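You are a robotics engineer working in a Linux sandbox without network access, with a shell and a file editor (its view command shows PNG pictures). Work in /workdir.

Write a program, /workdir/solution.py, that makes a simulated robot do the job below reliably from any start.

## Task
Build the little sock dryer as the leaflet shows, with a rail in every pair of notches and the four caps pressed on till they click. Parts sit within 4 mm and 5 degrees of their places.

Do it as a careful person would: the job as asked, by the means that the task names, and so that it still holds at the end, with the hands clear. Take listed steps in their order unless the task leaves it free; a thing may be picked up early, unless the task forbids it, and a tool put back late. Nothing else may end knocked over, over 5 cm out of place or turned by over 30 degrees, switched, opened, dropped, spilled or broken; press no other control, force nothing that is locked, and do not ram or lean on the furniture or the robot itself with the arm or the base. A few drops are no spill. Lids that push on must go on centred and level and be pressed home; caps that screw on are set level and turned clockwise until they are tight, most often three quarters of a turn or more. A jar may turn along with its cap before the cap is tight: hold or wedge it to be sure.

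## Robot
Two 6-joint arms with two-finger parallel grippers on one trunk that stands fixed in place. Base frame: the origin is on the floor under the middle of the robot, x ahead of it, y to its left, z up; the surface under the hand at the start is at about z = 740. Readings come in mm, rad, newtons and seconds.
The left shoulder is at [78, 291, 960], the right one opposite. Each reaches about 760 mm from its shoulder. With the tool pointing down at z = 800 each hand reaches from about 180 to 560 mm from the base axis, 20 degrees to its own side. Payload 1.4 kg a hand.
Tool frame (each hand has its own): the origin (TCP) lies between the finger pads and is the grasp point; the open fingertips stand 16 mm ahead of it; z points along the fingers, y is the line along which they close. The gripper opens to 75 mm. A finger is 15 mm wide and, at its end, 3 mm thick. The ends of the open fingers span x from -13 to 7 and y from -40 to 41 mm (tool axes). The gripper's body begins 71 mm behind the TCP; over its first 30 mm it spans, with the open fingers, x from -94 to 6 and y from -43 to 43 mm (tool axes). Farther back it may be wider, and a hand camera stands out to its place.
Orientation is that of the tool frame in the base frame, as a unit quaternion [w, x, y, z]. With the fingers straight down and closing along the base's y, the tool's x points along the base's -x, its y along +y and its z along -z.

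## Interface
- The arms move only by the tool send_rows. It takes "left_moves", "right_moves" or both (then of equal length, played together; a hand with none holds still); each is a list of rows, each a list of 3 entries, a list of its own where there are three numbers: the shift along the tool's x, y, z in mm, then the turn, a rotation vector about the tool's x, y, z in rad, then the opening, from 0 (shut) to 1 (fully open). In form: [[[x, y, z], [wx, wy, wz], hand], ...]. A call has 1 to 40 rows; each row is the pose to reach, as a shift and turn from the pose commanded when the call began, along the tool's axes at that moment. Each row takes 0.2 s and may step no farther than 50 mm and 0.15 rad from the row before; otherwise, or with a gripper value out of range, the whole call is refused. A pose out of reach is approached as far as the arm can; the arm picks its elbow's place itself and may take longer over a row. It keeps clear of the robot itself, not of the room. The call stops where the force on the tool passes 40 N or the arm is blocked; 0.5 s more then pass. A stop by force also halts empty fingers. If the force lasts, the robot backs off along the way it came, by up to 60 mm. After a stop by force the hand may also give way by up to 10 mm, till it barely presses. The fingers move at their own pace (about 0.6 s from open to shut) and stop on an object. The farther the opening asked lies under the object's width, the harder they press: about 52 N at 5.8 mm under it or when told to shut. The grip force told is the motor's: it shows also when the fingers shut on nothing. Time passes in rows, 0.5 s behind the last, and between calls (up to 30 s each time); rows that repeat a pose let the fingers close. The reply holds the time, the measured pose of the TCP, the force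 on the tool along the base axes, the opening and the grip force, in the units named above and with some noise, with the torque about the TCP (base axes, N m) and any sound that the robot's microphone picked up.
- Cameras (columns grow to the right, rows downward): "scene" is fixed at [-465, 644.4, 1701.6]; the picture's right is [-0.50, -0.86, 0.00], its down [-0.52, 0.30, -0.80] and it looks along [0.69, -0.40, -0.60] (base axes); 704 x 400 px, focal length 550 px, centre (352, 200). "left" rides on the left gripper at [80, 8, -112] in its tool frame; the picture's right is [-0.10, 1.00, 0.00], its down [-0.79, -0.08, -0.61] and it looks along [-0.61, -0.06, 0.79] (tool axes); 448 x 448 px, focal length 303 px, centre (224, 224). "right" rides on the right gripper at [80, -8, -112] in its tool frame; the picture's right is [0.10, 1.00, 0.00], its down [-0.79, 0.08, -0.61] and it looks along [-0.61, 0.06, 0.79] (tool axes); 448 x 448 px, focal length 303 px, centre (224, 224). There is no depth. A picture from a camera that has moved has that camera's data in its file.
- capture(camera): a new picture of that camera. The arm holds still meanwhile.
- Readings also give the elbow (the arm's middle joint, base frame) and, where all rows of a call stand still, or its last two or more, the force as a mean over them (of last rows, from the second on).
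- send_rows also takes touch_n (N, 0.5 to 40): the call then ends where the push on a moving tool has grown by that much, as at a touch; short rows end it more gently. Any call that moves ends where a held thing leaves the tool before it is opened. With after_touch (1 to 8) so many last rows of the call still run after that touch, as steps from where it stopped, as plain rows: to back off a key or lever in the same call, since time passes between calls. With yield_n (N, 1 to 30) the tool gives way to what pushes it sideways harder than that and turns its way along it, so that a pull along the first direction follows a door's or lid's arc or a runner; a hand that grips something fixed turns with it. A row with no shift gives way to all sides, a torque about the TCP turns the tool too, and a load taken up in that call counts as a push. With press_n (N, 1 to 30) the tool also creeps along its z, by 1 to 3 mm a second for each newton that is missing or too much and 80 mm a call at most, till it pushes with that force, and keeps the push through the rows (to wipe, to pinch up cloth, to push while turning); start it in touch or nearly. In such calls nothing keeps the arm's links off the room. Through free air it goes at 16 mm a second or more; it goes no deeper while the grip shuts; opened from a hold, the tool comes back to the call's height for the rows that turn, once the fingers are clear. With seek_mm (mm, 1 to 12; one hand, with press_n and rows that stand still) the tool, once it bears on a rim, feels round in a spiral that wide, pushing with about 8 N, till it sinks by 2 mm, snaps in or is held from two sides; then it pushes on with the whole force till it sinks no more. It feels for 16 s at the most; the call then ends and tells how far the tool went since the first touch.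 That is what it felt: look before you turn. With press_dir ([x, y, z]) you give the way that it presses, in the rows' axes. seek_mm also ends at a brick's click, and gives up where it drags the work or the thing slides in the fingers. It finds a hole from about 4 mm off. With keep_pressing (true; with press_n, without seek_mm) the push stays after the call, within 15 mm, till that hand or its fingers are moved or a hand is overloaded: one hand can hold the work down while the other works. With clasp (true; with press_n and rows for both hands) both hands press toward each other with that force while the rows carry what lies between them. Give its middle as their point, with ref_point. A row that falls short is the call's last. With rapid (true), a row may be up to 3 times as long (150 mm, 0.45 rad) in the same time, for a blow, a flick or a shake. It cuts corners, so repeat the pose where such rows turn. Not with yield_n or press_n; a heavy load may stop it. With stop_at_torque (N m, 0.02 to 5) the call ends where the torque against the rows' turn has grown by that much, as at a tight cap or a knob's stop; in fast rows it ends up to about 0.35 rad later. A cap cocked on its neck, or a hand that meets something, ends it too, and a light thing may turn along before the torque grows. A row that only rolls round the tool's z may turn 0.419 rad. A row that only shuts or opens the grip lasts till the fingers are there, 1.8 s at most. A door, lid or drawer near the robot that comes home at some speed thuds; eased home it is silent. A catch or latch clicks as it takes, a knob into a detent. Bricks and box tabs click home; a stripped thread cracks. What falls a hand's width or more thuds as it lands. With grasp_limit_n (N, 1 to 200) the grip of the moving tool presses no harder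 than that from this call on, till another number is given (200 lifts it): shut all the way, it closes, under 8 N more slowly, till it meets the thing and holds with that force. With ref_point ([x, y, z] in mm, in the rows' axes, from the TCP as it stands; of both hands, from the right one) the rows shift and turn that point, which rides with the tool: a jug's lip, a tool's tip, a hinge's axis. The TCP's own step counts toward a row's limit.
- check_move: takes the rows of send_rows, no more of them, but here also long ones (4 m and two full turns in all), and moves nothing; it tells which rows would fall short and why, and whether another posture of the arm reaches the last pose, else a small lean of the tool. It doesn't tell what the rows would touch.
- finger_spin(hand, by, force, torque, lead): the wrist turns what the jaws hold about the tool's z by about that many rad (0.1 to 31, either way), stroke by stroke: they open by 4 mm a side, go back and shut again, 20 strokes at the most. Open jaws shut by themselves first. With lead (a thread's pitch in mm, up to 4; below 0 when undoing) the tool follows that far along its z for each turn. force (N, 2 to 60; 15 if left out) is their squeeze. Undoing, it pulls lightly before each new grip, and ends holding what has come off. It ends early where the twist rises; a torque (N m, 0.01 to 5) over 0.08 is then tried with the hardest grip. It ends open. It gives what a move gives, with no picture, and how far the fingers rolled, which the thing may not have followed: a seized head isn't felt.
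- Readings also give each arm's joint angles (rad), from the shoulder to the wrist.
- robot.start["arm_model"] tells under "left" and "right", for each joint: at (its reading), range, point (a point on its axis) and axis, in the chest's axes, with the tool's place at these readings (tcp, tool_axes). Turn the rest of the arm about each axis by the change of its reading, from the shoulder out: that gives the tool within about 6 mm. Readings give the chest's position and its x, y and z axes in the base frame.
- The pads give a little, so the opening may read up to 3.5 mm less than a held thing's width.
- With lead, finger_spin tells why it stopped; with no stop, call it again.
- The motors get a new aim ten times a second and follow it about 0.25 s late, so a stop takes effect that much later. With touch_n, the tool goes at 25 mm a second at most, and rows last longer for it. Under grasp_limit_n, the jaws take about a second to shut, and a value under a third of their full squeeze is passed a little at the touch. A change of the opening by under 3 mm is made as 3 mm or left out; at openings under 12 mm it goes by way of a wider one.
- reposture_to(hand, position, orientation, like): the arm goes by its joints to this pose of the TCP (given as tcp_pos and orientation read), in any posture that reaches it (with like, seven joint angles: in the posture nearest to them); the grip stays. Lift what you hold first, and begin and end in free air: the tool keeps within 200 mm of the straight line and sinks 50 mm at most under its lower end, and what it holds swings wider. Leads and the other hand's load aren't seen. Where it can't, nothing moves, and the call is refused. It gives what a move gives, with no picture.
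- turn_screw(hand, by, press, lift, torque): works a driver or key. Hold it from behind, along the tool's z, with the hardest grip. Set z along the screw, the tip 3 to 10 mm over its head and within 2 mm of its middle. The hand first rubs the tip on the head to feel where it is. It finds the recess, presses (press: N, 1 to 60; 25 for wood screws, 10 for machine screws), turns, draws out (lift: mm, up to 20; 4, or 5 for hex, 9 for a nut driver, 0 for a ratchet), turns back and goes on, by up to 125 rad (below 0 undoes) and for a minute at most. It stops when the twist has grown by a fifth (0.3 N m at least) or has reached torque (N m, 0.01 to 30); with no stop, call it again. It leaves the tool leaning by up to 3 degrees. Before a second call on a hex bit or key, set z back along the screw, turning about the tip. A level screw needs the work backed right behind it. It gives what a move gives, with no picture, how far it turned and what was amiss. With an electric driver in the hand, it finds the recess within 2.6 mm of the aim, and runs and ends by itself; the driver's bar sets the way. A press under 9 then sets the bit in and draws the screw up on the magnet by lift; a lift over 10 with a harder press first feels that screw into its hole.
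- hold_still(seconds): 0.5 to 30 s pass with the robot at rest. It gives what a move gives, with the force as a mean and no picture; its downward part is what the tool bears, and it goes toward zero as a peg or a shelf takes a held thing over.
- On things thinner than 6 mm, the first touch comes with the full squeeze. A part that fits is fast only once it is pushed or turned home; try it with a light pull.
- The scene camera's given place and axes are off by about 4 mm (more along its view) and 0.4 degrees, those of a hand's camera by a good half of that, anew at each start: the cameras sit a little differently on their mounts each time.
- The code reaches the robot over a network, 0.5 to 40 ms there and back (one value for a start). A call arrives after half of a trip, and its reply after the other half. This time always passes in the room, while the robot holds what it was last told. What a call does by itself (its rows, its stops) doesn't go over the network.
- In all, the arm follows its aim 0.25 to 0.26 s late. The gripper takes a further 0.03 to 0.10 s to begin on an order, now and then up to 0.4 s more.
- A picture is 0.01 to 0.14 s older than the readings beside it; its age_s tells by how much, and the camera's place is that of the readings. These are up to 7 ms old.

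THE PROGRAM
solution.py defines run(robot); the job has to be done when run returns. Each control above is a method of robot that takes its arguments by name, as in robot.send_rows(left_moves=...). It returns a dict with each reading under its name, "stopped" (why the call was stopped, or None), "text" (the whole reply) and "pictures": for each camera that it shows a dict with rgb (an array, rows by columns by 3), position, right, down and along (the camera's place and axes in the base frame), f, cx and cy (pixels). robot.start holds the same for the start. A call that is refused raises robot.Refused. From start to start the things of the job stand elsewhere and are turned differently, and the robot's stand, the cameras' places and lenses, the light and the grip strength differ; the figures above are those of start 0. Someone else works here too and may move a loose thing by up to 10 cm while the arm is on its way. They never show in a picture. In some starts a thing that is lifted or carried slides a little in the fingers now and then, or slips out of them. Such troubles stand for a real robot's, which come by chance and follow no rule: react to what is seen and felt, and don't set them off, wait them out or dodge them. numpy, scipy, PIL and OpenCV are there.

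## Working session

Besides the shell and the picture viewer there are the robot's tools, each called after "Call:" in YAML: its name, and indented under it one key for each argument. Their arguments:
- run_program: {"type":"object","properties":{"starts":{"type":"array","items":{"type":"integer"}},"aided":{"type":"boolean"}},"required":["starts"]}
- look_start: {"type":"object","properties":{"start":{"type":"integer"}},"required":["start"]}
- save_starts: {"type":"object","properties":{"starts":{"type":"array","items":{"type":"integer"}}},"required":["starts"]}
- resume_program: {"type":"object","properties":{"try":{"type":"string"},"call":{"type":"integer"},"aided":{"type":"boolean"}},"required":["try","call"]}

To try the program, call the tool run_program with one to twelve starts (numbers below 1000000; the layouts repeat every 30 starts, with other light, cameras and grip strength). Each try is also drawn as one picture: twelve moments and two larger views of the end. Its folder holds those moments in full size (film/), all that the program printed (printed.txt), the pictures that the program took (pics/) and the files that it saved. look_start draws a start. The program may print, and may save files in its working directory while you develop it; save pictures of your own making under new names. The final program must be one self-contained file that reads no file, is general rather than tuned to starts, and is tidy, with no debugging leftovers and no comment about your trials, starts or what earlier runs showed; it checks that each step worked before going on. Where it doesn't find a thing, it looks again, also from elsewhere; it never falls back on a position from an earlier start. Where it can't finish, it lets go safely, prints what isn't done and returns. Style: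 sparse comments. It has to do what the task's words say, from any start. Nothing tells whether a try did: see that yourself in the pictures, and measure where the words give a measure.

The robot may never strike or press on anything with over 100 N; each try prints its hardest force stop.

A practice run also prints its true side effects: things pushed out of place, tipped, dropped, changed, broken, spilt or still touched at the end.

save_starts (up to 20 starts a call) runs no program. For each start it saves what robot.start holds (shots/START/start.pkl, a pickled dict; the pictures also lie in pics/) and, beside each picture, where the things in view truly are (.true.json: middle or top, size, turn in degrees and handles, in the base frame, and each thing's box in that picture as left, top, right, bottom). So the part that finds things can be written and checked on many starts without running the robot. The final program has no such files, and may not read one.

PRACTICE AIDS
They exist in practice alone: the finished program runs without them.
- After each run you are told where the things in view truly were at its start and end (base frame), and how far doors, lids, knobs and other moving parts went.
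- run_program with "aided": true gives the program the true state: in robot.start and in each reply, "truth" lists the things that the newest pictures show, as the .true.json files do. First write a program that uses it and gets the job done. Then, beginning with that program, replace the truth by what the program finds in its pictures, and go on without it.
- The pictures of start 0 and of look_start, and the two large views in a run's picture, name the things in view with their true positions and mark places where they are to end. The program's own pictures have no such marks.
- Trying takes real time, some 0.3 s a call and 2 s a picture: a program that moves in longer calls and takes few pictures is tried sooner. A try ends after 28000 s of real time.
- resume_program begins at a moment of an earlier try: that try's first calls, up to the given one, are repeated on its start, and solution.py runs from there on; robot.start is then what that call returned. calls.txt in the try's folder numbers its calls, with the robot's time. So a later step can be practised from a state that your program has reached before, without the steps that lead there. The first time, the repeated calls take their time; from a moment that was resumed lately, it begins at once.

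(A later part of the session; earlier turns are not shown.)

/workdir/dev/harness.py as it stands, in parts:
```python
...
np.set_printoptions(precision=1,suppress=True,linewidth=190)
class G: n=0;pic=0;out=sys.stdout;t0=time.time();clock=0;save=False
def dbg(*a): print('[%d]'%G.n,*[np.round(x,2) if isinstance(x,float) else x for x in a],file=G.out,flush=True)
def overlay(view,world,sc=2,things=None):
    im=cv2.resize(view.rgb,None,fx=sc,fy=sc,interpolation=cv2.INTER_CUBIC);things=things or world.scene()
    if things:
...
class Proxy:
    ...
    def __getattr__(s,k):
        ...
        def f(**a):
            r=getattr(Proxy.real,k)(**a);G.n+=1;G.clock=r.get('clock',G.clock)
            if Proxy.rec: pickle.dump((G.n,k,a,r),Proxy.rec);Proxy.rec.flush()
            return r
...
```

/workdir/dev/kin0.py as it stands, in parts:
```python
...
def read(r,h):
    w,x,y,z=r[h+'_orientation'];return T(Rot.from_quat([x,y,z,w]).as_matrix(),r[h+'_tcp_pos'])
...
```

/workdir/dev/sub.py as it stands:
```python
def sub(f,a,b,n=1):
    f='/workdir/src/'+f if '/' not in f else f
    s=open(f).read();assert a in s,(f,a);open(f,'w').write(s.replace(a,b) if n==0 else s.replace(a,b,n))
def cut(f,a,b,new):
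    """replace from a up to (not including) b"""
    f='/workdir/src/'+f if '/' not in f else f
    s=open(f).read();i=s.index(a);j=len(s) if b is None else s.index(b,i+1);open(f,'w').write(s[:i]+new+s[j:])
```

Call:
run_program:
  starts: [2,3,4,6,7,9,10,12]

```text
start 2: the program ran to its end; ended at 1908 s after 875 calls; force stops 0; side effects: none; picture: runs/015_start2/film.png
truly, at the start (base frame, mm): dryer base middle [623.0, 6.0, 760.0], turned 1.0 degrees; drying rail middle [572.0, 470.0, 771.0], turned -15.0 degrees; drying rail middle [564.0, 441.0, 771.0], turned -15.0 degrees; drying rail middle [556.0, 412.0, 771.0], turned -15.0 degrees; drying rail middle [549.0, 382.0, 771.0], turned -15.0 degrees; drying rail middle [541.0, 353.0, 771.0], turned -15.0 degrees; drying rail middle [534.0, 324.0, 771.0], turned -15.0 degrees; drying rail middle [526.0, 295.0, 771.0], turned -15.0 degrees; drying rail middle [518.0, 266.0, 771.0], turned -15.0 degrees; dryer upright middle [440.0, -370.0, 876.0], turned -90.0 degrees; dryer upright middle [510.0, -370.0, 876.0], turned -90.0 degrees; dryer upright middle [580.0, -370.0, 876.0], turned -90.0 degrees; dryer upright middle [650.0, -370.0, 876.0], turned -90.0 degrees; wide dryer arm middle [545.0, -175.0, 764.0], turned 0.0 degrees; wide dryer arm middle [530.0, -234.0, 764.0], turned 177.0 degrees; narrow dryer arm middle [701.0, -338.0, 764.0], turned 95.0 degrees
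truly, at the end (base frame, mm): dryer base middle [496.0, 54.0, 760.0], turned -54.0 degrees; drying rail middle [572.0, 110.0, 880.0], turned -54.0 degrees; drying rail middle [543.0, 90.0, 980.0], turned -54.0 degrees; drying rail middle [496.0, 53.0, 981.0], turned -54.0 degrees; drying rail middle [420.0, -3.0, 881.0], turned -54.0 degrees; drying rail middle [544.0, 89.0, 880.0], turned -54.0 degrees; drying rail middle [448.0, 17.0, 881.0], turned -54.0 degrees; drying rail middle [496.0, 53.0, 881.0], turned -54.0 degrees; drying rail middle [448.0, 18.0, 981.0], turned -54.0 degrees; dryer upright middle [443.0, 176.0, 873.0], turned -23.0 degrees; dryer upright middle [595.0, -35.0, 874.0], turned -56.0 degrees; dryer upright middle [396.0, 142.0, 873.0], turned -11.0 degrees; dryer upright middle [549.0, -70.0, 874.0], turned -66.0 degrees; wide dryer arm middle [572.0, -53.0, 876.0], turned 37.0 degrees; wide dryer arm middle [419.0, 160.0, 876.0], turned -144.0 degrees; narrow dryer arm middle [573.0, -53.0, 976.0], turned 38.0 degrees

start 3: the program ran to its end; ended at 1835 s after 754 calls; force stops 0; side effects: none; picture: runs/015_start3/film.png
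truly, at the start (base frame, mm): dryer base middle [472.0, 146.0, 760.0], turned -85.0 degrees; drying rail middle [436.0, 594.0, 771.0], turned -9.0 degrees; drying rail middle [432.0, 564.0, 771.0], turned -9.0 degrees; drying rail middle [427.0, 535.0, 771.0], turned -9.0 degrees; drying rail middle [423.0, 505.0, 771.0], turned -9.0 degrees; drying rail middle [418.0, 475.0, 771.0], turned -9.0 degrees; drying rail middle [414.0, 446.0, 771.0], turned -9.0 degrees; drying rail middle [409.0, 416.0, 771.0], turned -9.0 degrees; drying rail middle [405.0, 386.0, 771.0], turned -9.0 degrees; dryer upright middle [290.0, -270.0, 876.0], turned -90.0 degrees; dryer upright middle [360.0, -270.0, 876.0], turned -90.0 degrees; dryer upright middle [430.0, -270.0, 876.0], turned -90.0 degrees; dryer upright middle [500.0, -270.0, 876.0], turned -90.0 degrees; wide dryer arm middle [395.0, -75.0, 764.0], turned 0.0 degrees; wide dryer arm middle [395.0, -118.0, 764.0], turned 0.0 degrees; narrow dryer arm middle [395.0, -161.0, 764.0], turned 0.0 degrees
truly, at the end (base frame, mm): dryer base middle [404.0, 167.0, 760.0], turned -19.0 degrees; drying rail middle [435.0, 247.0, 887.0], turned -24.0 degrees; drying rail middle [405.0, 167.0, 880.0], turned -20.0 degrees; drying rail middle [382.0, 111.0, 881.0], turned -20.0 degrees; drying rail middle [426.0, 223.0, 880.0], turned -20.0 degrees; drying rail middle [418.0, 475.0, 771.0], turned -9.0 degrees; drying rail middle [414.0, 446.0, 771.0], turned -9.0 degrees; drying rail middle [409.0, 416.0, 771.0], turned -9.0 degrees; drying rail middle [371.0, 78.0, 881.0], turned -19.0 degrees; dryer upright middle [537.0, 151.0, 873.0], turned -33.0 degrees; dryer upright middle [292.0, 238.0, 873.0], turned -49.0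 degrees; dryer upright middle [517.0, 96.0, 873.0], turned -35.0 degrees; dryer upright middle [272.0, 183.0, 874.0], turned -5.0 degrees; wide dryer arm middle [282.0, 210.0, 876.0], turned 70.0 degrees; wide dryer arm middle [527.0, 123.0, 876.0], turned 70.0 degrees; narrow dryer arm middle [282.0, 211.0, 976.0], turned 70.0 degrees
Traceback (most recent call last):
  File "solution.py", line 5, in run
    B=Builder(robot);B.build();checkpoint(B,'END')
                     ~~~~~~~^^
  File "/workdir/src/k_build.py", line 20, in build
    self.assemble()
    ~~~~~~~~~~~~~^^
  File "/workdir/src/k_build.py", line 25, in assemble
    self.fill(seat)
    ~~~~~~~~~^^^^^^
  File "/workdir/src/k_build.py", line 86, in fill
    raise Trouble(f"a {seat.kind} could not be put in its place")
core.Trouble: a cap could not be put in its place

start 4: the program ran to its end; ended at 6761 s after 3120 calls; force stops 0; side effects: none; picture: runs/015_start4/film.png
truly, at the start (base frame, mm): dryer base middle [494.0, 122.0, 760.0], turned -88.0 degrees; drying rail middle [430.0, 652.0, 771.0], turned 2.0 degrees; drying rail middle [431.0, 622.0, 771.0], turned 2.0 degrees; drying rail middle [432.0, 592.0, 771.0], turned 2.0 degrees; drying rail middle [433.0, 562.0, 771.0], turned 2.0 degrees; drying rail middle [434.0, 532.0, 771.0], turned 2.0 degrees; drying rail middle [435.0, 502.0, 771.0], turned 2.0 degrees; drying rail middle [436.0, 472.0, 771.0], turned 2.0 degrees; drying rail middle [436.0, 442.0, 771.0], turned 2.0 degrees; dryer upright middle [290.0, -270.0, 876.0], turned -90.0 degrees; dryer upright middle [360.0, -270.0, 876.0], turned -90.0 degrees; dryer upright middle [430.0, -270.0, 876.0], turned -90.0 degrees; dryer upright middle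 [500.0, -270.0, 876.0], turned -90.0 degrees; wide dryer arm middle [395.0, -75.0, 764.0], turned 0.0 degrees; wide dryer arm middle [395.0, -118.0, 764.0], turned 0.0 degrees; narrow dryer arm middle [395.0, -161.0, 764.0], turned 0.0 degrees
truly, at the end (base frame, mm): dryer base middle [358.0, 104.0, 760.0], turned -18.0 degrees; drying rail middle [336.0, 48.0, 980.0], turned -18.0 degrees; drying rail middle [376.0, 161.0, 980.0], turned -18.0 degrees; drying rail middle [355.0, 105.0, 980.0], turned -18.0 degrees; drying rail middle [338.0, 48.0, 880.0], turned -18.0 degrees; drying rail middle [387.0, 195.0, 880.0], turned -18.0 degrees; drying rail middle [376.0, 161.0, 880.0], turned -18.0 degrees; drying rail middle [357.0, 104.0, 880.0], turned -18.0 degrees; drying rail middle [327.0, 14.0, 881.0], turned -18.0 degrees; dryer upright middle [490.0, 91.0, 873.0], turned 174.0 degrees; dryer upright middle [472.0, 36.0, 873.0], turned -53.0 degrees; dryer upright middle [243.0, 173.0, 873.0], turned -7.0 degrees; dryer upright middle [225.0, 118.0, 873.0], turned -30.0 degrees; wide dryer arm middle [235.0, 145.0, 876.0], turned 72.0 degrees; wide dryer arm middle [481.0, 63.0, 876.0], turned 72.0 degrees; narrow dryer arm middle [480.0, 63.0, 976.0], turned 72.0 degrees

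start 6: the program ran to its end; ended at 2700 s after 1108 calls; force stops 0; side effects: none; picture: runs/015_start6/film.png
truly, at the start (base frame, mm): dryer base middle [589.0, 72.0, 760.0], turned 96.0 degrees; drying rail middle [461.0, 529.0, 771.0], turned 21.0 degrees; drying rail middle [471.0, 501.0, 771.0], turned 21.0 degrees; drying rail middle [482.0, 472.0, 771.0], turned 21.0 degrees; drying rail middle [493.0, 444.0, 771.0], turned 21.0 degrees; drying rail middle [503.0, 416.0, 771.0], turned 21.0 degrees; drying rail middle [514.0, 388.0, 771.0], turned 21.0 degrees; drying rail middle [525.0, 360.0, 771.0], turned 21.0 degrees; drying rail middle [535.0, 332.0, 771.0], turned 21.0 degrees; dryer upright middle [390.0, -320.0, 876.0], turned -90.0 degrees; dryer upright middle [460.0, -320.0, 876.0], turned -90.0 degrees; dryer upright middle [530.0, -320.0, 876.0], turned -90.0 degrees; dryer upright middle [600.0, -320.0, 876.0], turned -90.0 degrees; wide dryer arm middle [495.0, -125.0, 764.0], turned 0.0 degrees; wide dryer arm middle [495.0, -168.0, 764.0], turned 0.0 degrees; narrow dryer arm middle [495.0, -211.0, 764.0], turned 0.0 degrees
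truly, at the end (base frame, mm): dryer base middle [447.0, 108.0, 760.0], turned 117.0 degrees; drying rail middle [362.0, 64.0, 881.0], turned -63.0 degrees; drying rail middle [447.0, 107.0, 880.0], turned -63.0 degrees; drying rail middle [532.0, 149.0, 880.0], turned -63.0 degrees; drying rail middle [499.0, 137.0, 880.0], turned -63.0 degrees; drying rail middle [394.0, 79.0, 881.0], turned -63.0 degrees; drying rail middle [499.0, 137.0, 980.0], turned -63.0 degrees; drying rail middle [446.0, 109.0, 980.0], turned -63.0 degrees; drying rail middle [393.0, 81.0, 981.0], turned -63.0 degrees; dryer upright middle [413.0, 236.0, 873.0], turned -64.0 degrees; dryer upright middle [532.0, 5.0, 873.0], turned 36.0 degrees; dryer upright middle [362.0, 210.0, 873.0], turned -48.0 degrees; dryer upright middle [480.0, -21.0, 873.0], turned 151.0 degrees; wide dryer arm middle [388.0, 223.0, 876.0], turned 27.0 degrees; wide dryer arm middle [506.0, -8.0, 876.0], turned 27.0 degrees; narrow dryer arm middle [506.0, -8.0, 976.0], turned 26.0 degrees

start 7: the program ran to its end; ended at 837 s after 359 calls; force stops 0; side effects: airer post is still touched; picture: runs/015_start7/film.png
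truly, at the start (base frame, mm): dryer base middle [488.0, 109.0, 760.0], turned -24.0 degrees; drying rail middle [439.0, 607.0, 771.0], turned -2.0 degrees; drying rail middle [438.0, 577.0, 771.0], turned -2.0 degrees; drying rail middle [438.0, 547.0, 771.0], turned -2.0 degrees; drying rail middle [437.0, 517.0, 771.0], turned -2.0 degrees; drying rail middle [436.0, 487.0, 771.0], turned -2.0 degrees; drying rail middle [435.0, 457.0, 771.0], turned -2.0 degrees; drying rail middle [434.0, 427.0, 771.0], turned -2.0 degrees; drying rail middle [434.0, 397.0, 771.0], turned -2.0 degrees; dryer upright middle [340.0, -320.0, 876.0], turned -90.0 degrees; dryer upright middle [410.0, -320.0, 876.0], turned -90.0 degrees; dryer upright middle [480.0, -320.0, 876.0], turned -90.0 degrees; dryer upright middle [550.0, -320.0, 876.0], turned -90.0 degrees; wide dryer arm middle [445.0, -125.0, 764.0], turned 0.0 degrees; wide dryer arm middle [591.0, -169.0, 764.0], turned -1.0 degrees; narrow dryer arm middle [445.0, -211.0, 764.0], turned 0.0 degrees
truly, at the end (base frame, mm): dryer base middle [431.0, 138.0, 760.0], turned -28.0 degrees; drying rail middle [439.0, 607.0, 771.0], turned -2.0 degrees; drying rail middle [438.0, 577.0, 771.0], turned -2.0 degrees; drying rail middle [438.0, 547.0, 771.0], turned -2.0 degrees; drying rail middle [437.0, 517.0, 771.0], turned -2.0 degrees; drying rail middle [436.0, 487.0, 771.0], turned -2.0 degrees; drying rail middle [435.0, 457.0, 771.0], turned -2.0 degrees; drying rail middle [434.0, 427.0, 771.0], turned -2.0 degrees; drying rail middle [434.0, 397.0, 771.0], turned -2.0 degrees; dryer upright middle [559.0, 103.0, 873.0], turned -84.0 degrees; dryer upright middle [329.0, 224.0, 873.0], turned -14.0 degrees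; dryer upright middle [495.0, -63.0, 785.0], turned 152.0 degrees; dryer upright middle [264.0, -398.0, 1047.0], turned -116.0 degrees; wide dryer arm middle [445.0, -125.0, 764.0], turned 0.0 degrees; wide dryer arm middle [591.0, -169.0, 764.0], turned -1.0 degrees; narrow dryer arm middle [445.0, -211.0, 764.0], turned 0.0 degrees
Traceback (most recent call last):
  File "solution.py", line 5, in run
    B=Builder(robot);B.build();checkpoint(B,'END')
                     ~~~~~~~^^
  File "/workdir/src/k_build.py", line 20, in build
    self.assemble()
    ~~~~~~~~~~~~~^^
  File "/workdir/src/k_build.py", line 25, in assemble
    self.fill(seat)
    ~~~~~~~~~^^^^^^
  File "/workdir/src/k_build.py", line 86, in fill
    raise Trouble(f"a {seat.kind} could not be put in its place")
core.Trouble: a upright could not be put in its place

start 9: the program ran to its end; ended at 584 s after 253 calls; force stops 0; side effects: airer post is still touched; picture: runs/015_start9/film.png
truly, at the start (base frame, mm): dryer base middle [518.0, 142.0, 760.0], turned 85.0 degrees; drying rail middle [465.0, 609.0, 771.0], turned -17.0 degrees; drying rail middle [457.0, 580.0, 771.0], turned -17.0 degrees; drying rail middle [448.0, 552.0, 771.0], turned -17.0 degrees; drying rail middle [440.0, 523.0, 771.0], turned -17.0 degrees; drying rail middle [431.0, 494.0, 771.0], turned -17.0 degrees; drying rail middle [423.0, 465.0, 771.0], turned -17.0 degrees; drying rail middle [414.0, 437.0, 771.0], turned -17.0 degrees; drying rail middle [405.0, 408.0, 771.0], turned -17.0 degrees; dryer upright middle [340.0, -269.0, 876.0], turned -93.0 degrees; dryer upright middle [410.0, -270.0, 876.0], turned -90.0 degrees; dryer upright middle [480.0, -270.0, 876.0],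 turned -90.0 degrees; dryer upright middle [550.0, -270.0, 876.0], turned -90.0 degrees; wide dryer arm middle [601.0, -208.0, 764.0], turned -99.0 degrees; wide dryer arm middle [445.0, -118.0, 764.0], turned 0.0 degrees; narrow dryer arm middle [445.0, -161.0, 764.0], turned 0.0 degrees
truly, at the end (base frame, mm): dryer base middle [424.0, 136.0, 760.0], turned 137.0 degrees; drying rail middle [465.0, 609.0, 771.0], turned -17.0 degrees; drying rail middle [457.0, 580.0, 771.0], turned -17.0 degrees; drying rail middle [448.0, 552.0, 771.0], turned -17.0 degrees; drying rail middle [440.0, 523.0, 771.0], turned -17.0 degrees; drying rail middle [431.0, 494.0, 771.0], turned -17.0 degrees; drying rail middle [423.0, 465.0, 771.0], turned -17.0 degrees; drying rail middle [414.0, 437.0, 771.0], turned -17.0 degrees; drying rail middle [405.0, 408.0, 771.0], turned -17.0 degrees; dryer upright middle [349.0, 246.0, 873.0], turned -32.0 degrees; dryer upright middle [620.0, 117.0, 771.0], turned -57.0 degrees; dryer upright middle [543.0, 77.0, 921.0], turned -58.0 degrees; dryer upright middle [550.0, -270.0, 876.0], turned -90.0 degrees; wide dryer arm middle [601.0, -208.0, 764.0], turned -99.0 degrees; wide dryer arm middle [445.0, -118.0, 764.0], turned 0.0 degrees; narrow dryer arm middle [445.0, -161.0, 764.0], turned 0.0 degrees
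Traceback (most recent call last):
  File "solution.py", line 5, in run
    B=Builder(robot);B.build();checkpoint(B,'END')
                     ~~~~~~~^^
  File "/workdir/src/k_build.py", line 20, in build
    self.assemble()
    ~~~~~~~~~~~~~^^
  File "/workdir/src/k_build.py", line 25, in assemble
    self.fill(seat)
    ~~~~~~~~~^^^^^^
  File "/workdir/src/k_build.py", line 86, in fill
    raise Trouble(f"a {seat.kind} could not be put in its place")
core.Trouble: a upright could not be put in its place

start 10: the program ran to its end; ended at 953 s after 404 calls; force stops 0; side effects: airer post on the floor; picture: runs/015_start10/film.png
truly, at the start (base frame, mm): dryer base middle [591.0, 13.0, 760.0], turned 179.0 degrees; drying rail middle [485.0, 442.0, 771.0], turned 25.0 degrees; drying rail middle [498.0, 415.0, 771.0], turned 25.0 degrees; drying rail middle [511.0, 388.0, 771.0], turned 25.0 degrees; drying rail middle [523.0, 360.0, 771.0], turned 25.0 degrees; drying rail middle [536.0, 333.0, 771.0], turned 25.0 degrees; drying rail middle [548.0, 306.0, 771.0], turned 25.0 degrees; drying rail middle [561.0, 279.0, 771.0], turned 25.0 degrees; drying rail middle [574.0, 251.0, 771.0], turned 25.0 degrees; dryer upright middle [440.0, -370.0, 876.0], turned -90.0 degrees; dryer upright middle [510.0, -370.0, 876.0], turned -90.0 degrees; dryer upright middle [580.0, -370.0, 876.0], turned -90.0 degrees; dryer upright middle [650.0, -370.0, 876.0], turned -90.0 degrees; wide dryer arm middle [545.0, -175.0, 764.0], turned 0.0 degrees; wide dryer arm middle [545.0, -218.0, 764.0], turned 0.0 degrees; narrow dryer arm middle [696.0, -295.0, 764.0], turned -91.0 degrees
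truly, at the end (base frame, mm): dryer base middle [510.0, 32.0, 760.0], turned 166.0 degrees; drying rail middle [485.0, 442.0, 771.0], turned 25.0 degrees; drying rail middle [498.0, 415.0, 771.0], turned 25.0 degrees; drying rail middle [511.0, 388.0, 771.0], turned 25.0 degrees; drying rail middle [523.0, 360.0, 771.0], turned 25.0 degrees; drying rail middle [536.0, 333.0, 771.0], turned 25.0 degrees; drying rail middle [548.0, 306.0, 771.0], turned 25.0 degrees; drying rail middle [561.0, 279.0, 771.0], turned 25.0 degrees; drying rail middle [574.0, 251.0, 771.0], turned 25.0 degrees; dryer upright middle [643.0, 30.0, 873.0], turned -14.0 degrees; dryer upright middle [630.0, -27.0, 873.0], turned -43.0 degrees; dryer upright middle [341.0, 66.0, 31.0], turned 88.0 degrees; dryer upright middle [391.0, 91.0, 873.0], turned -29.0 degrees; wide dryer arm middle [545.0, -175.0, 764.0], turned 0.0 degrees; wide dryer arm middle [545.0, -218.0, 764.0], turned 0.0 degrees; narrow dryer arm middle [696.0, -295.0, 764.0], turned -91.0 degrees
Traceback (most recent call last):
  File "solution.py", line 5, in run
    B=Builder(robot);B.build();checkpoint(B,'END')
                     ~~~~~~~^^
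  File "/workdir/src/k_build.py", line 20, in build
    self.assemble()
    ~~~~~~~~~~~~~^^
  File "/workdir/src/k_build.py", line 25, in assemble
    self.fill(seat)
    ~~~~~~~~~^^^^^^
  File "/workdir/src/k_build.py", line 86, in fill
    raise Trouble(f"a {seat.kind} could not be put in its place")
core.Trouble: a upright could not be put in its place

start 12: the program ran to its end; ended at 3040 s after 1122 calls; force stops 0; side effects: none; picture: runs/015_start12/film.png
truly, at the start (base frame, mm): dryer base middle [534.0, 86.0, 760.0], turned 90.0 degrees; drying rail middle [560.0, 552.0, 771.0], turned -10.0 degrees; drying rail middle [554.0, 523.0, 771.0], turned -10.0 degrees; drying rail middle [549.0, 493.0, 771.0], turned -10.0 degrees; drying rail middle [544.0, 464.0, 771.0], turned -10.0 degrees; drying rail middle [538.0, 434.0, 771.0], turned -10.0 degrees; drying rail middle [533.0, 405.0, 771.0], turned -10.0 degrees; drying rail middle [528.0, 375.0, 771.0], turned -10.0 degrees; drying rail middle [522.0, 346.0, 771.0], turned -10.0 degrees; dryer upright middle [390.0, -320.0, 876.0], turned -90.0 degrees; dryer upright middle [460.0, -320.0, 876.0], turned -90.0 degrees; dryer upright middle [530.0, -320.0, 876.0], turned -90.0 degrees; dryer upright middle [600.0, -320.0, 876.0], turned -90.0 degrees; wide dryer arm middle [495.0, -125.0, 764.0], turned 0.0 degrees; wide dryer arm middle [495.0, -168.0, 764.0], turned 0.0 degrees; narrow dryer arm middle [495.0, -211.0, 764.0], turned 0.0 degrees
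truly, at the end (base frame, mm): dryer base middle [465.0, 97.0, 760.0], turned 125.0 degrees; drying rail middle [560.0, 552.0, 771.0], turned -10.0 degrees; drying rail middle [554.0, 523.0, 771.0], turned -10.0 degrees; drying rail middle [549.0, 493.0, 771.0], turned -10.0 degrees; drying rail middle [544.0, 464.0, 771.0], turned -10.0 degrees; drying rail middle [538.0, 434.0, 771.0], turned -10.0 degrees; drying rail middle [533.0, 405.0, 771.0], turned -10.0 degrees; drying rail middle [528.0, 375.0, 771.0], turned -10.0 degrees; drying rail middle [522.0, 346.0, 771.0], turned -10.0 degrees; dryer upright middle [413.0, 220.0, 873.0], turned -10.0 degrees; dryer upright middle [533.0, -48.0, 870.0], turned -100.0 degrees; dryer upright middle [563.0, 7.0, 873.0], turned 4.0 degrees; dryer upright middle [366.0, 186.0, 873.0], turned -54.0 degrees; wide dryer arm middle [495.0, -125.0, 764.0], turned 0.0 degrees; wide dryer arm middle [495.0, -168.0, 764.0], turned 0.0 degrees; narrow dryer arm middle [495.0, -211.0, 764.0], turned 0.0 degrees
Traceback (most recent call last):
  File "solution.py", line 5, in run
    B=Builder(robot);B.build();checkpoint(B,'END')
                     ~~~~~~~^^
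  File "/workdir/src/k_build.py", line 20, in build
    self.assemble()
    ~~~~~~~~~~~~~^^
  File "/workdir/src/k_build.py", line 25, in assemble
    self.fill(seat)
    ~~~~~~~~~^^^^^^
  File "/workdir/src/k_build.py", line 86, in fill
    raise Trouble(f"a {seat.kind} could not be put in its place")
core.Trouble: a upright could not be put in its place
```

```bash
cd /workdir; awk 'NR%30==2||NR%30==3' /tmp/mon.txt | cut -c1-90 | head -12; for s in 7 9 10 12; do echo == $s; W=120 dev/lg 015 $s | grep -v "REPLY stopped" | uniq -f1 -c| head -24; done
```

```text
Mem:            3984         378        3570          13         256        3606
 14:26:48 up  3:13,  0 users,  load average: 0.08, 0.07, 0.18
Mem:            3984        1851        1904          13         451        2132
 14:36:49 up  3:23,  0 users,  load average: 2.58, 3.39, 2.12
Mem:            3984        1596        2017          13         598        2387
 14:46:50 up  3:33,  0 users,  load average: 2.10, 2.47, 2.25
Mem:            3984        1358        2250          13         606        2626
 14:56:50 up  3:43,  0 users,  load average: 1.11, 1.45, 1.83
Mem:            3984        1197        2395          13         625        2787
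 15:06:51 up  3:53,  0 users,  load average: 1.14, 1.47, 1.65
Mem:            3984         886        2802          13         529        3098
 15:16:51 up  4:03,  0 users,  load average: 0.52, 0.77, 1.19
== 7
      1 [57] MOVE right up0  cost 2.9 w 13 tilt 40>40 at [ -0.8  -3.1 197.9] to [540.   14.5 748. ]
      1 [88] TROUBLE the upright is not home
      1 [88] MOVE left up0  cost 4.4 w 13 tilt 60>60 at [ -2.9  -0.8 163.8] to [539.6  14.9 748. ]
      1 [120] TROUBLE the upright is not home
      1 [120] MOVE left up0  cost 5.8 w 13 tilt 70>70 at [ -2.7   0.  133.3] to [539.9  14.9 748. ]
      1 [146] STOPPED stopped in row 6 (left hand): the arm was blocked; the commanded pose is now the measured one
      1 [146] STUCK 31.9
      1 [157] STOPPED stopped in row 6 (left hand): the arm was blocked; the commanded pose is now the measured one
      1 [157] STUCK 31.9
      1 [192] TROUBLE the upright is not home
      1 [192] MOVE left up0  cost 7.0 w 13 tilt 90>90 at [ -1.9   0.5 195.5] to [542.9  18.5 748.1]
      1 [221] MOVE right up1  cost 2.8 w 13 tilt 40>40 at [  0.8  -3.1 197.9] to [347.9 190.2 747.9]
      1 [254] MOVE right up2  cost 2.3 w 13 tilt 30>30 at [ -0.8  -3.1 198.5] to [504.9 -24.7 748.1]
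      1 [283] STUCK 31.9
      1 [301] TROUBLE the upright is not home
      1 [301] MOVE right up2  cost 4.1 w 13 tilt 60>60 at [ -0.8  -2.9 163.8] to [504.7 -25.2 748. ]
      1 [339] TROUBLE the upright is not home
      1 [339] MOVE right up3  cost 2.3 w 13 tilt 30>30 at [ -0.8  -3.1 198.5] to [504.7 -24.5 748.1]
      1 [359] TROUBLE the right arm cannot reach its goal
      9 [359] TROUBLE there is no room to put the upright down
      1     B=Builder(robot);B.build();checkpoint(B,'END')
== 9
      1 [57] MOVE left up0  cost 2.4 w 13 tilt 60>60 at [  2.1   2.1 163.8] to [357.2 244.  748. ]
      1 [92] REPLY left hand out of reach, approached as far as the arm can row 5 (row 5: the arm would meet the robot's body; s
      1 [101] MOVE right up1  cost 3.2 w 13 tilt 50>50 at [  0.8   3.  197.4] to [545.4  64.1 748. ]
      1 [131] STUCK 31.9
      1 [153] STOPPED stopped in row 6 (right hand): the arm was blocked; the commanded pose is now the measured one
      1 [171] TROUBLE the upright is not home
      1 [171] MOVE right up2  cost 3.1 w 13 tilt 50>50 at [  0.8   3.  197.4] to [544.9  62.9 748.1]
      2 [203] STUCK 31.9
      1 [241] STOPPED stopped in row 6 (right hand): the arm was blocked; the commanded pose is now the measured one
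      1 [241] STUCK 31.9
      1 [253] TROUBLE the upright cannot be seen over its place
     10 [253] TROUBLE there is no room to put the upright down
      1     B=Builder(robot);B.build();checkpoint(B,'END')
== 10
      1 [75] MOVE right up0  cost 3.8 w 13 tilt 60>60 at [  2.1   2.1 163.8] to [642.5  15.6 748. ]
      1 [102] TROUBLE the upright is not home
      1 [102] MOVE left up0  cost 5.0 w 13 tilt 60>60 at [  3.    0.  196.8] to [642.4  15.8 748. ]
      1 [106] TROUBLE the upright is not where it was
      1 [113] MOVE left up0  cost 16.0 w 13 tilt 69>70 at [  2.4   1.4 133.3] to [642.1  16.3 748. ]
      1 [116] TROUBLE the upright is not where it was
      1 [123] MOVE right up0  cost 7.9 w 13 tilt 100>100 at [  0.4   1.5 195.2] to [642.2  16.3 748.1]
      1 [159] MOVE right up1  cost 3.6 w 13 tilt 60>60 at [  2.1   2.1 163.8] to [626.9 -39.9 748. ]
      1 [183] MOVE right up2  cost 2.1 w 13 tilt 30>30 at [  1.6   2.7 198.5] to [390.7  83.2 747.9]
      1 [212] TROUBLE the upright is not home
      1 [212] MOVE left up2  cost 3.1 w 13 tilt 30>30 at [ -0.6  -1.  138. ] to [391.   83.7 748. ]
      1 [254] TROUBLE the upright is not home
      1 [254] MOVE right up3  cost 2.7 w 13 tilt 50>50 at [  1.6   2.7 197.4] to [390.9  83.6 748.1]
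      3 [286] STUCK 31.9
      2 [331] REPLY heard thud
      1 [347] TROUBLE the upright is not home
      1 [347] MOVE left up3  cost 3.0 w 13 tilt 20>20 at [  2.9  -0.8 199. ] to [391.1  83.7 748. ]
      1 [379] TROUBLE the upright is not home
      1 [379] MOVE left up3  cost 4.1 w 13 tilt 30>30 at [ -0.6  -1.  138. ] to [391.   83.5 748. ]
     12 [404] TROUBLE no way was found to bring a upright to its place
      1     B=Builder(robot);B.build();checkpoint(B,'END')
== 12
      1 [74] MOVE left up0  cost 2.8 w 13 tilt 70>70 at [ -0.7  -2.6 133.3] to [404.9 226.9 748. ]
      1 [101] MOVE right up1  cost 3.1 w 13 tilt 49>50 at [ -0.   -3.1 197.4] to [558.6  17.7 748. ]
      1 [106] TROUBLE the upright is not where it was
      1 [113] MOVE right up2  cost 3.8 w 13 tilt 50>50 at [ -0.   -3.1 197.4] to [559.3  17.6 748. ]
      1 [142] MOVE right up3  cost 3.1 w 13 tilt 50>50 at [  0.8  -3.  197.4] to [358.6 192.6 748. ]
      1 [174] TROUBLE the upright is not home
      1 [174] MOVE left up3  cost 2.8 w 13 tilt 20>20 at [ -2.6  -1.5 199. ] to [358.4 192.5 748. ]
      1 [199] MOVE right up1  cost 4.3 w 13 tilt 60>60 at [ -0.   -3.  163.8] to [512.8 -16.7 748. ]
      1 [227] TROUBLE the upright is not home
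      1 [227] MOVE right up1  cost 5.5 w 13 tilt 40>40 at [ -0.5   0.3 138.1] to [512.9 -16.6 748. ]
      1 [272] TROUBLE the upright is not home
      1 [297] MOVE left up1  cost 7.6 w 16 tilt 25>70 at [-2.6 -0.7 88.3] to [512.9 -16.6 748. ]
      1 [342] TROUBLE the upright is not home
      5 [426] TROUBLE no upright is to be found
      1 [845] MOVE right up1  cost 14.3 w 13 tilt 10>80 at [  2.9 -10.9 134.4] to [513.3 -15.8 748.2]
      1 [848] TROUBLE the upright is not where it was
      3 [941] TROUBLE no upright is to be found
      1     B=Builder(robot);B.build();checkpoint(B,'END')
```

```bash
cd /workdir
python - <<'E'
exec(open('/workdir/dev/sub.py').read())
sub('/workdir/dev/harness.py',"class G: n=0;","class Abort(BaseException): pass\nclass G: limit=1000;troubles=8;n=0;")
sub('/workdir/dev/harness.py',"def dbg(*a): print(","def dbg(*a):\n    G.troubles-=a[0]=='TROUBLE'\n    print(")
sub('/workdir/dev/harness.py',"            r=getattr(Proxy.real,k)(**a)","            if G.n>G.limit or G.troubles<0: raise Abort\n            r=getattr(Proxy.real,k)(**a)")
E
X="travel|watch" W=120 dev/lg 015 7 68 88; X="travel|watch|see" W=120 dev/lg 015 10 90 102;  X="travel|watch|see" W=120 dev/lg 015 10 200 212
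```

```text
[68] see r tr0:0.57/68 up0:0.87/323 ra0:0.91/64 ra1:0.79/48 ra2:0.69/30
[68] doubt 2.37 misfit [ 0.6 -6.8 35.3 -0. -0.2 -1.7]
[70] see l ba0:0.95/1020 bo0:0.86/228 up0:0.72/393 wi0:0.84/236 wi1:0.99/196
[70] doubt 0.71 misfit [ 2.6 -8.3 37.6 0. -0.4 -1.4]
[76] settle 0.86 [-0.3 -0.5 39. 0. -0.2 -0.1]
[77] push to 27.0 F 0 [ 0.6 1.9 29.6 0. -0.2 0.3] f [4.2 4.8 2.3]
[78] push to 23.4 F 0 [-0.6 0.5 21.3 0. 0.1 -0. ] f [0.2 0.9 2.1]
[79] push to 5.3 F 0 [-0.6 0.6 7.8 0. 0. -0.1] f [5.9 4.8 1.6]
[80] push to -1.5 F 0 [-0.8 0.8 0.1 0. 0. -0. ] f [5.8 3.8 1.3]
[84] see r up0:0.72/378
[84] examine 2.95 [ -0.8 -0.8 -13.3 -0. -0.9 2. ] [-13.3]
[85] see l ba0:0.94/1035 bo0:0.86/236 up0:0.68/379 wi0:0.98/261 wi1:0.99/209
[85] examine 1.45 [ -0.6 -0.1 -15.9 0. -0.5 -0.1] [-15.9]
[88] see r ba0:0.91/1099 bo0:1.00/141 tr0:0.22/31 up0:0.69/235 wi1:0.68/218
[88] examine 0.54 [ 0.5 -0.3 -16.1 0. -0.5 -0.1] [-16.1]
[88] TROUBLE the upright is not home
[88] MOVE left up0 cost 4.4 w 13 tilt 60>60 at [ -2.9 -0.8 163.8] to [539.6 14.9 748. ]
[90] settle 0.75 [ 0.3 0.6 36.6 -0. -0. 0.6]
[91] push to 24.6 F 0 [ 0.2 -0.6 26. -0. 0.1 0.4] f [-0.1 0.7 1.1]
[92] push to 23.4 F 0 [ 0.2 -1. 22.5 0. 0. 0.2] f [-0.1 1. 2.2]
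[93] push to 6.5 F 0 [ 0.5 -0.5 5. 0. -0.1 0.3] f [1.2 0.6 1.3]
[94] push to -1.5 F 0 [ 0.3 -0.5 -1.5 0. -0. 0.3] f [0.4 1.2 0.7]
[98] examine 4.27 [ 0. -0. 0. -0. -0. -0.] [0.]
[99] examine 2.35 [ 1.5 0. -10.6 -0. -0.9 -0.2] [-10.6]
[102] examine 0.72 [ -0.2 0.1 -10.5 0. 0.2 -0.1] [-10.5]
[102] TROUBLE the upright is not home
[102] MOVE left up0 cost 5.0 w 13 tilt 60>60 at [ 3. 0. 196.8] to [642.4 15.8 748. ]
[200] push to 23.9 F 0 [-0.9 0.2 22.8 -0. 0. -0. ] f [4.1 4.5 2.1]
[201] push to 6.8 F 0 [-0.2 0.1 3.2 -0. -0. 0.2] f [-0.7 -0.2 1.2]
[202] push to -1.5 F 0 [-0.3 -0.2 0.7 -0. 0. 0.2] f [2.3 2.9 6.1]
[206] examine 1.69 [ 1.6 3.8 -7.4 -0. 0.9 -1.6] [-7.4]
[207] examine 1.67 [ 1.7 3.7 -7.6 -0. 0.9 -1.6] [-7.6]
[210] examine 1.66 [ 1.6 3.7 -7.7 -0. 0.9 -1.6] [-7.7]
[212] examine 0.52 [ -0.1 0.4 -14.9 -0. 0.1 -0. ] [-14.9]
[212] TROUBLE the upright is not home
[212] MOVE left up2 cost 3.1 w 13 tilt 30>30 at [ -0.6 -1. 138. ] to [391. 83.7 748. ]
```

```bash
cd /workdir; X="travel|watch" W=130 dev/lg 015 9 100 156 | grep -v -E "^.[0-9]*. (see r|take|gap)"
```

```text
[101] see l ba0:0.89/876 tr0:0.69/84 up0:0.80/326
[101] examine 0.51 [ 0. -0.4 1.3 -0. -0.1 -0.3] [1.3]
[101] CHECKPOINT upright clock 260 real 500 cpu 100
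[101] MOVE right up1 cost 3.2 w 13 tilt 50>50 at [ 0.8 3. 197.4] to [545.4 64.1 748. ]
[113] doubt 3.60 misfit [ 6. 6.2 46.5 0. -0.5 1.6]
[115] see l ba0:0.88/955 bo0:0.63/197 up1:0.70/418 wi0:0.96/171 wi1:0.85/382
[115] doubt 0.77 misfit [ 6.3 5.1 45.5 0. -0.5 1.5]
[124] settle 13.20 [ -2. -13.1 44.3 0. 0.9 -1.9]
[125] push to 32.3 F 0 [ -1.7 -16.5 42.8 0. 0.4 -2.5] f [0.6 1.1 6.7]
[126] push to 30.8 F 0 [ -1.4 -17. 42.4 0. 0.3 -2.6] f [2.1 1.2 5.7]
[127] push to 37.4 F 2 [ -1.2 -10.5 43.2 0. 0.2 -1.3] f [-2. -1.6 2. ]
[128] push to 38.2 F 5 [-1.6 -9.5 42.8 -0. 0.2 -1.5] f [5. 4.3 7.5]
[129] push to 37.8 F 8 [-0.3 -7.1 40.2 0. 0. -1. ] f [-1.2 -1.2 9.1]
[130] push to 35.2 F 7 [-0.5 -7.2 39.9 0. 0.1 -1.2] f [ 2. 3.1 12.2]
[131] push to 34.9 F 8 [-0. -5.3 40.2 0. 0. -0.7] f [-2.7 -3.3 8.3]
[131] STUCK 31.9
[133] doubt 3.37 misfit [ 0.9 3. 41.2 0. 0. 0.4]
[135] see l ba0:0.86/835 bo0:0.61/228 up1:0.03/286 wi0:0.12/38
[135] see l ba0:0.86/835 bo0:0.61/228 up1:0.78/294 wi0:0.12/38
[135] doubt 1.26 misfit [ 8.9 26.7 33.6 0. -2.1 7.1]
[137] see l ba0:0.71/918 bo0:0.64/317 up1:0.86/389 up2:0.96/255 up3:0.91/145 wi0:0.54/371 wi1:0.43/251 na0:0.29/63 na1:0.36/82 ca2
[137] doubt 0.60 misfit [ 8.6 27. 32.9 0. -2.1 7. ]
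[146] settle 14.23 [ 2.1 13.3 29.8 -0. -0.8 1.7]
[147] push to 23.4 F 0 [ 0.5 6.8 18.7 0. -0.1 1.3] f [-1.1 -0.5 2.8]
[148] push to 2.7 F 0 [ -5. -16.5 17.1 -0. 0.6 -2.7] f [0.9 0. 5.1]
[149] push to 1.1 F 0 [ -4.6 -17.6 16.5 -0. 0.6 -2.9] f [-0.8 -0.5 5.1]
[150] push to 11.5 F 2 [ -3. -10.5 16.7 -0. 0.4 -1.7] f [-1.6 -0.9 1. ]
[151] push to 11.7 F 5 [-0.9 -6.5 13.9 0. 0.1 -0.9] f [-2.8 -2.4 6.9]
[152] push to 8.9 F 4 [-1.1 -6.4 14.2 0. 0.2 -1. ] f [3.9 4.1 7.4]
[153] STOPPED stopped in row 6 (right hand): the arm was blocked; the commanded pose is now the measured one
[153] REPLY stopped in row 6 (right hand) the arm was blocked; the commanded pose is now the measured one
```

```bash
cd /workdir; df -h . | tail -1; du -sh runs; cat dev/replay.py dev/lib.py; for s in 2 3 6; do echo == $s; W=100 dev/lg 015 $s | grep -v -E "REPLY stopped|heard snap" | sed 's/ at \[.*//;s/cost//' | uniq -f1 -c| awk '{$1=($1>1?"x"$1:"");printf "%s;",$0}'; echo; done
```

```text
/dev/vda        252G  5.1G   77G   7% /
2.9G	runs
# replays a recorded run's replies (same calls assumed)
exec(open('/workdir/dev/lib.py').read())
class Replay:
    class Refused(Exception): pass
    def __init__(s,d): s.r=records(d);s.start=s.r[0][3];s.k=0
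    def __getattr__(s,k):
        if k.startswith('__'): raise AttributeError(k)
        def f(**a):
            s.k+=1;G.n=s.k;assert s.r[s.k][1]==k,(s.k,k,s.r[s.k][1]);return s.r[s.k][3]
        return f
import sys;sys.path.insert(0,'/workdir/dev')
from harness import *
== 2
 [43] MOVE right up0 3.2 w 13 tilt 50>50; [75] MOVE right up1 3.1 w 13 tilt 50>50; [101] MOVE right up2 2.5 w 13 tilt 40>40; [132] TROUBLE the upright is not home; [132] MOVE left up2 3.1 w 13 tilt 31>30; [160] MOVE right up3 2.8 w 13 tilt 50>50; [187] TROUBLE the upright is not home; [187] MOVE right up3 4.4 w 13 tilt 60>60; [224] MOVE right wi0 4.1 w 12 tilt 48>48; [264] MOVE right wi1 4.1 w 12 tilt 48>48; [298] MOVE left ra7 1.7 w 8 tilt 28>28; [332] MOVE left ra3 2.0 w 8 tilt 39>39; [357] MOVE left ra1 2.4 w 8 tilt 12>46; [387] MOVE left ra2 1.5 w 8 tilt 12>19; [413] MOVE left ra4 1.4 w 8 tilt 12>12; [444] MOVE right na0 3.9 w 12 tilt 42>42; [470] MOVE right na1 RELAY 24.9 w 10 tilt 46>46; [501] MOVE right na1 3.9 w 12 tilt 42>42; [550] MOVE left ca2 4.5 w 17 tilt 20>20; [578] MOVE right ca1 11.2 w 17 tilt 50>50; [605] STOPPED stopped in row 7 (right hand): the arm was blocked; the commanded pose is now the meas; [614] TROUBLE the cap is not home; [614] MOVE right ca1 37.8 w 17 tilt 89>90; [632] MOVE right ca0 9.2 w 17 tilt 40>40; [660] MOVE right ca3 18.1 w 17 tilt 11>100; [681] STOPPED stopped in row 7 (right hand): the arm was blocked (hand on something outside); the co; [690] TROUBLE the cap is not home; [690] MOVE right ca3 30.0 w 17 tilt 40>40; [710] MOVE left ra6 1.8 w 8 tilt 28>38; [747] MOVE left ra5 1.8 w 8 tilt 28>38; [782] TROUBLE the rail is not home; [782] MOVE right ra5 3.5 w 8 tilt 46>46; [810] MOVE left ra0 2.1 w 8 tilt 39>46; [851] TROUBLE the rail is not home; [851] MOVE right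 ra0 2.9 w 8 tilt 31>32; [875] CHECKPOINT END clock 1907 real 2360 cpu 381;
== 3
 [41] MOVE left up0 2.7 w 13 tilt 50>50; [71] MOVE left up1 2.4 w 13 tilt 60>60; [98] MOVE right up2 2.4 w 13 tilt 40>40; [126] MOVE right up3 2.3 w 13 tilt 30>30; [155] MOVE left wi0 12.0 w 10 tilt 39>39; [194] MOVE left wi1 11.6 w 10 tilt 26>26; [232] MOVE left ra0 1.3 w 8 tilt 19>12; [255] MOVE left ra3 1.3 w 8 tilt 0>0; [279] MOVE left ra7 1.3 w 8 tilt 0>0; [299] MOVE left ra1 2.6 w 8 tilt 19>46; [324] MOVE left ra2 1.3 w 8 tilt 0>0; [356] MOVE right na0 7.6 w 26 tilt 30>90; [386] MOVE left na1 11.5 w 10 tilt 26>26; [441] MOVE left ca1 10.8 w 17 tilt 40>40; [468] MOVE left ca3 8.8 w 17 tilt 21>20; [500] MOVE right ca0 RELAY 18.1 w 17 tilt 22>0; [509] TROUBLE the cap was not gripped; [516] MOVE right ca2 RELAY 22.6 w 17 tilt 17>38; [543] MOVE left ca0 17.1 w 17 tilt 22>40; [548] TROUBLE the cap is not where it was; [579] MOVE right ca0 13.5 w 17 tilt 41>40; [594] TROUBLE the cap was not gripped; [601] MOVE right ca0 18.5 w 17 tilt 42>40; [604] TROUBLE the cap is not where it was; [612] MOVE right ca0 23.4 w 17 tilt 49>50; [627] TROUBLE the cap was not gripped;x6 [658] TROUBLE no way was found to bring a cap to its place; B=Builder(robot);B.build();checkpoint(B,'END');
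== 6
 [42] MOVE left up0 2.7 w 13 tilt 70>70; [73] MOVE right up1 3.0 w 13 tilt 50>50; [104] TROUBLE the upright is not home; [104] MOVE left up1 2.8 w 13 tilt 20>20; [150] TROUBLE the upright is not home; [150] MOVE right up2 3.0 w 13 tilt 50>50; [176] TROUBLE the upright is not home; [176] MOVE left up2 2.8 w 13 tilt 20>20; [200] TROUBLE the upright is not home; [200] MOVE left up2 3.8 w 13 tilt 30>30; [203] TROUBLE the upright is not where it was; [234] MOVE right up3 3.0 w 13 tilt 50>50; [286] TROUBLE the upright is not home; [304] MOVE left up3 2.8 w 13 tilt 20>20; [336] REPLY left hand out of reach, approached as far as the arm can row 22 (row 22: the arm would m; [368] MOVE right up1 7.7 w 13 tilt 33>90; [371] TROUBLE the upright is not where it was; [405] MOVE right up1 13.3 w 13 tilt 29>90; [413] REPLY left hand out of reach, approached as far as the arm can row 6 (row 6: the arm would mee; [466] MOVE left up2 RELAY 24.8 w 16 tilt 16>0; [490] MOVE right up2 9.0 w 13 tilt 31>60; [517] TROUBLE the upright is not home; [517] MOVE right up2 7.3 w 13 tilt 30>30; [544] MOVE left wi1 4.7 w 12 tilt 48>48; [582] MOVE right wi0 4.0 w 12 tilt 48>48; [621] MOVE left ra2 1.5 w 8 tilt 12>19; [649] MOVE left ra3 1.4 w 8 tilt 12>12; [669] MOVE left ra1 2.0 w 8 tilt 12>46; [697] MOVE left ra4 1.4 w 8 tilt 12>19; [721] MOVE left ra0 1.3 w 8 tilt 0>0; [745] MOVE right na0 4.8 w 12 tilt 48>48; [775] MOVE right na1 3.6 w 12 tilt 30>30; [832] MOVE left ca2 3.3 w 17 tilt 21>20; [865] TROUBLE the cap is not home; [865] MOVE left ca2 17.2 w 17 tilt 20>20; [884] MOVE left ca0 5.9 w 17 tilt 51>50; [909] MOVE right ca3 RELAY 19.1 w 17 tilt 9>8; [932] MOVE right ca3 9.2 w 17 tilt 40>40; [966] MOVE right ca1 11.0 w 17 tilt 20>30; [970] TROUBLE the cap is not where it was; [978] MOVE right ca1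 17.6 w 17 tilt 25>30; [989] TROUBLE the cap was not gripped; [998] MOVE right ca1 16.3 w 17 tilt 5>40; [1006] TROUBLE the cap was not gripped; [1013] MOVE right ca1 15.5 w 17 tilt 11>80; [1038] MOVE left ra5 1.6 w 8 tilt 24>28; [1063] MOVE left ra6 1.5 w 8 tilt 24>28; [1084] MOVE left ra7 1.4 w 8 tilt 19>19; [1108] CHECKPOINT END clock 2699 real 2961 cpu 520;
```

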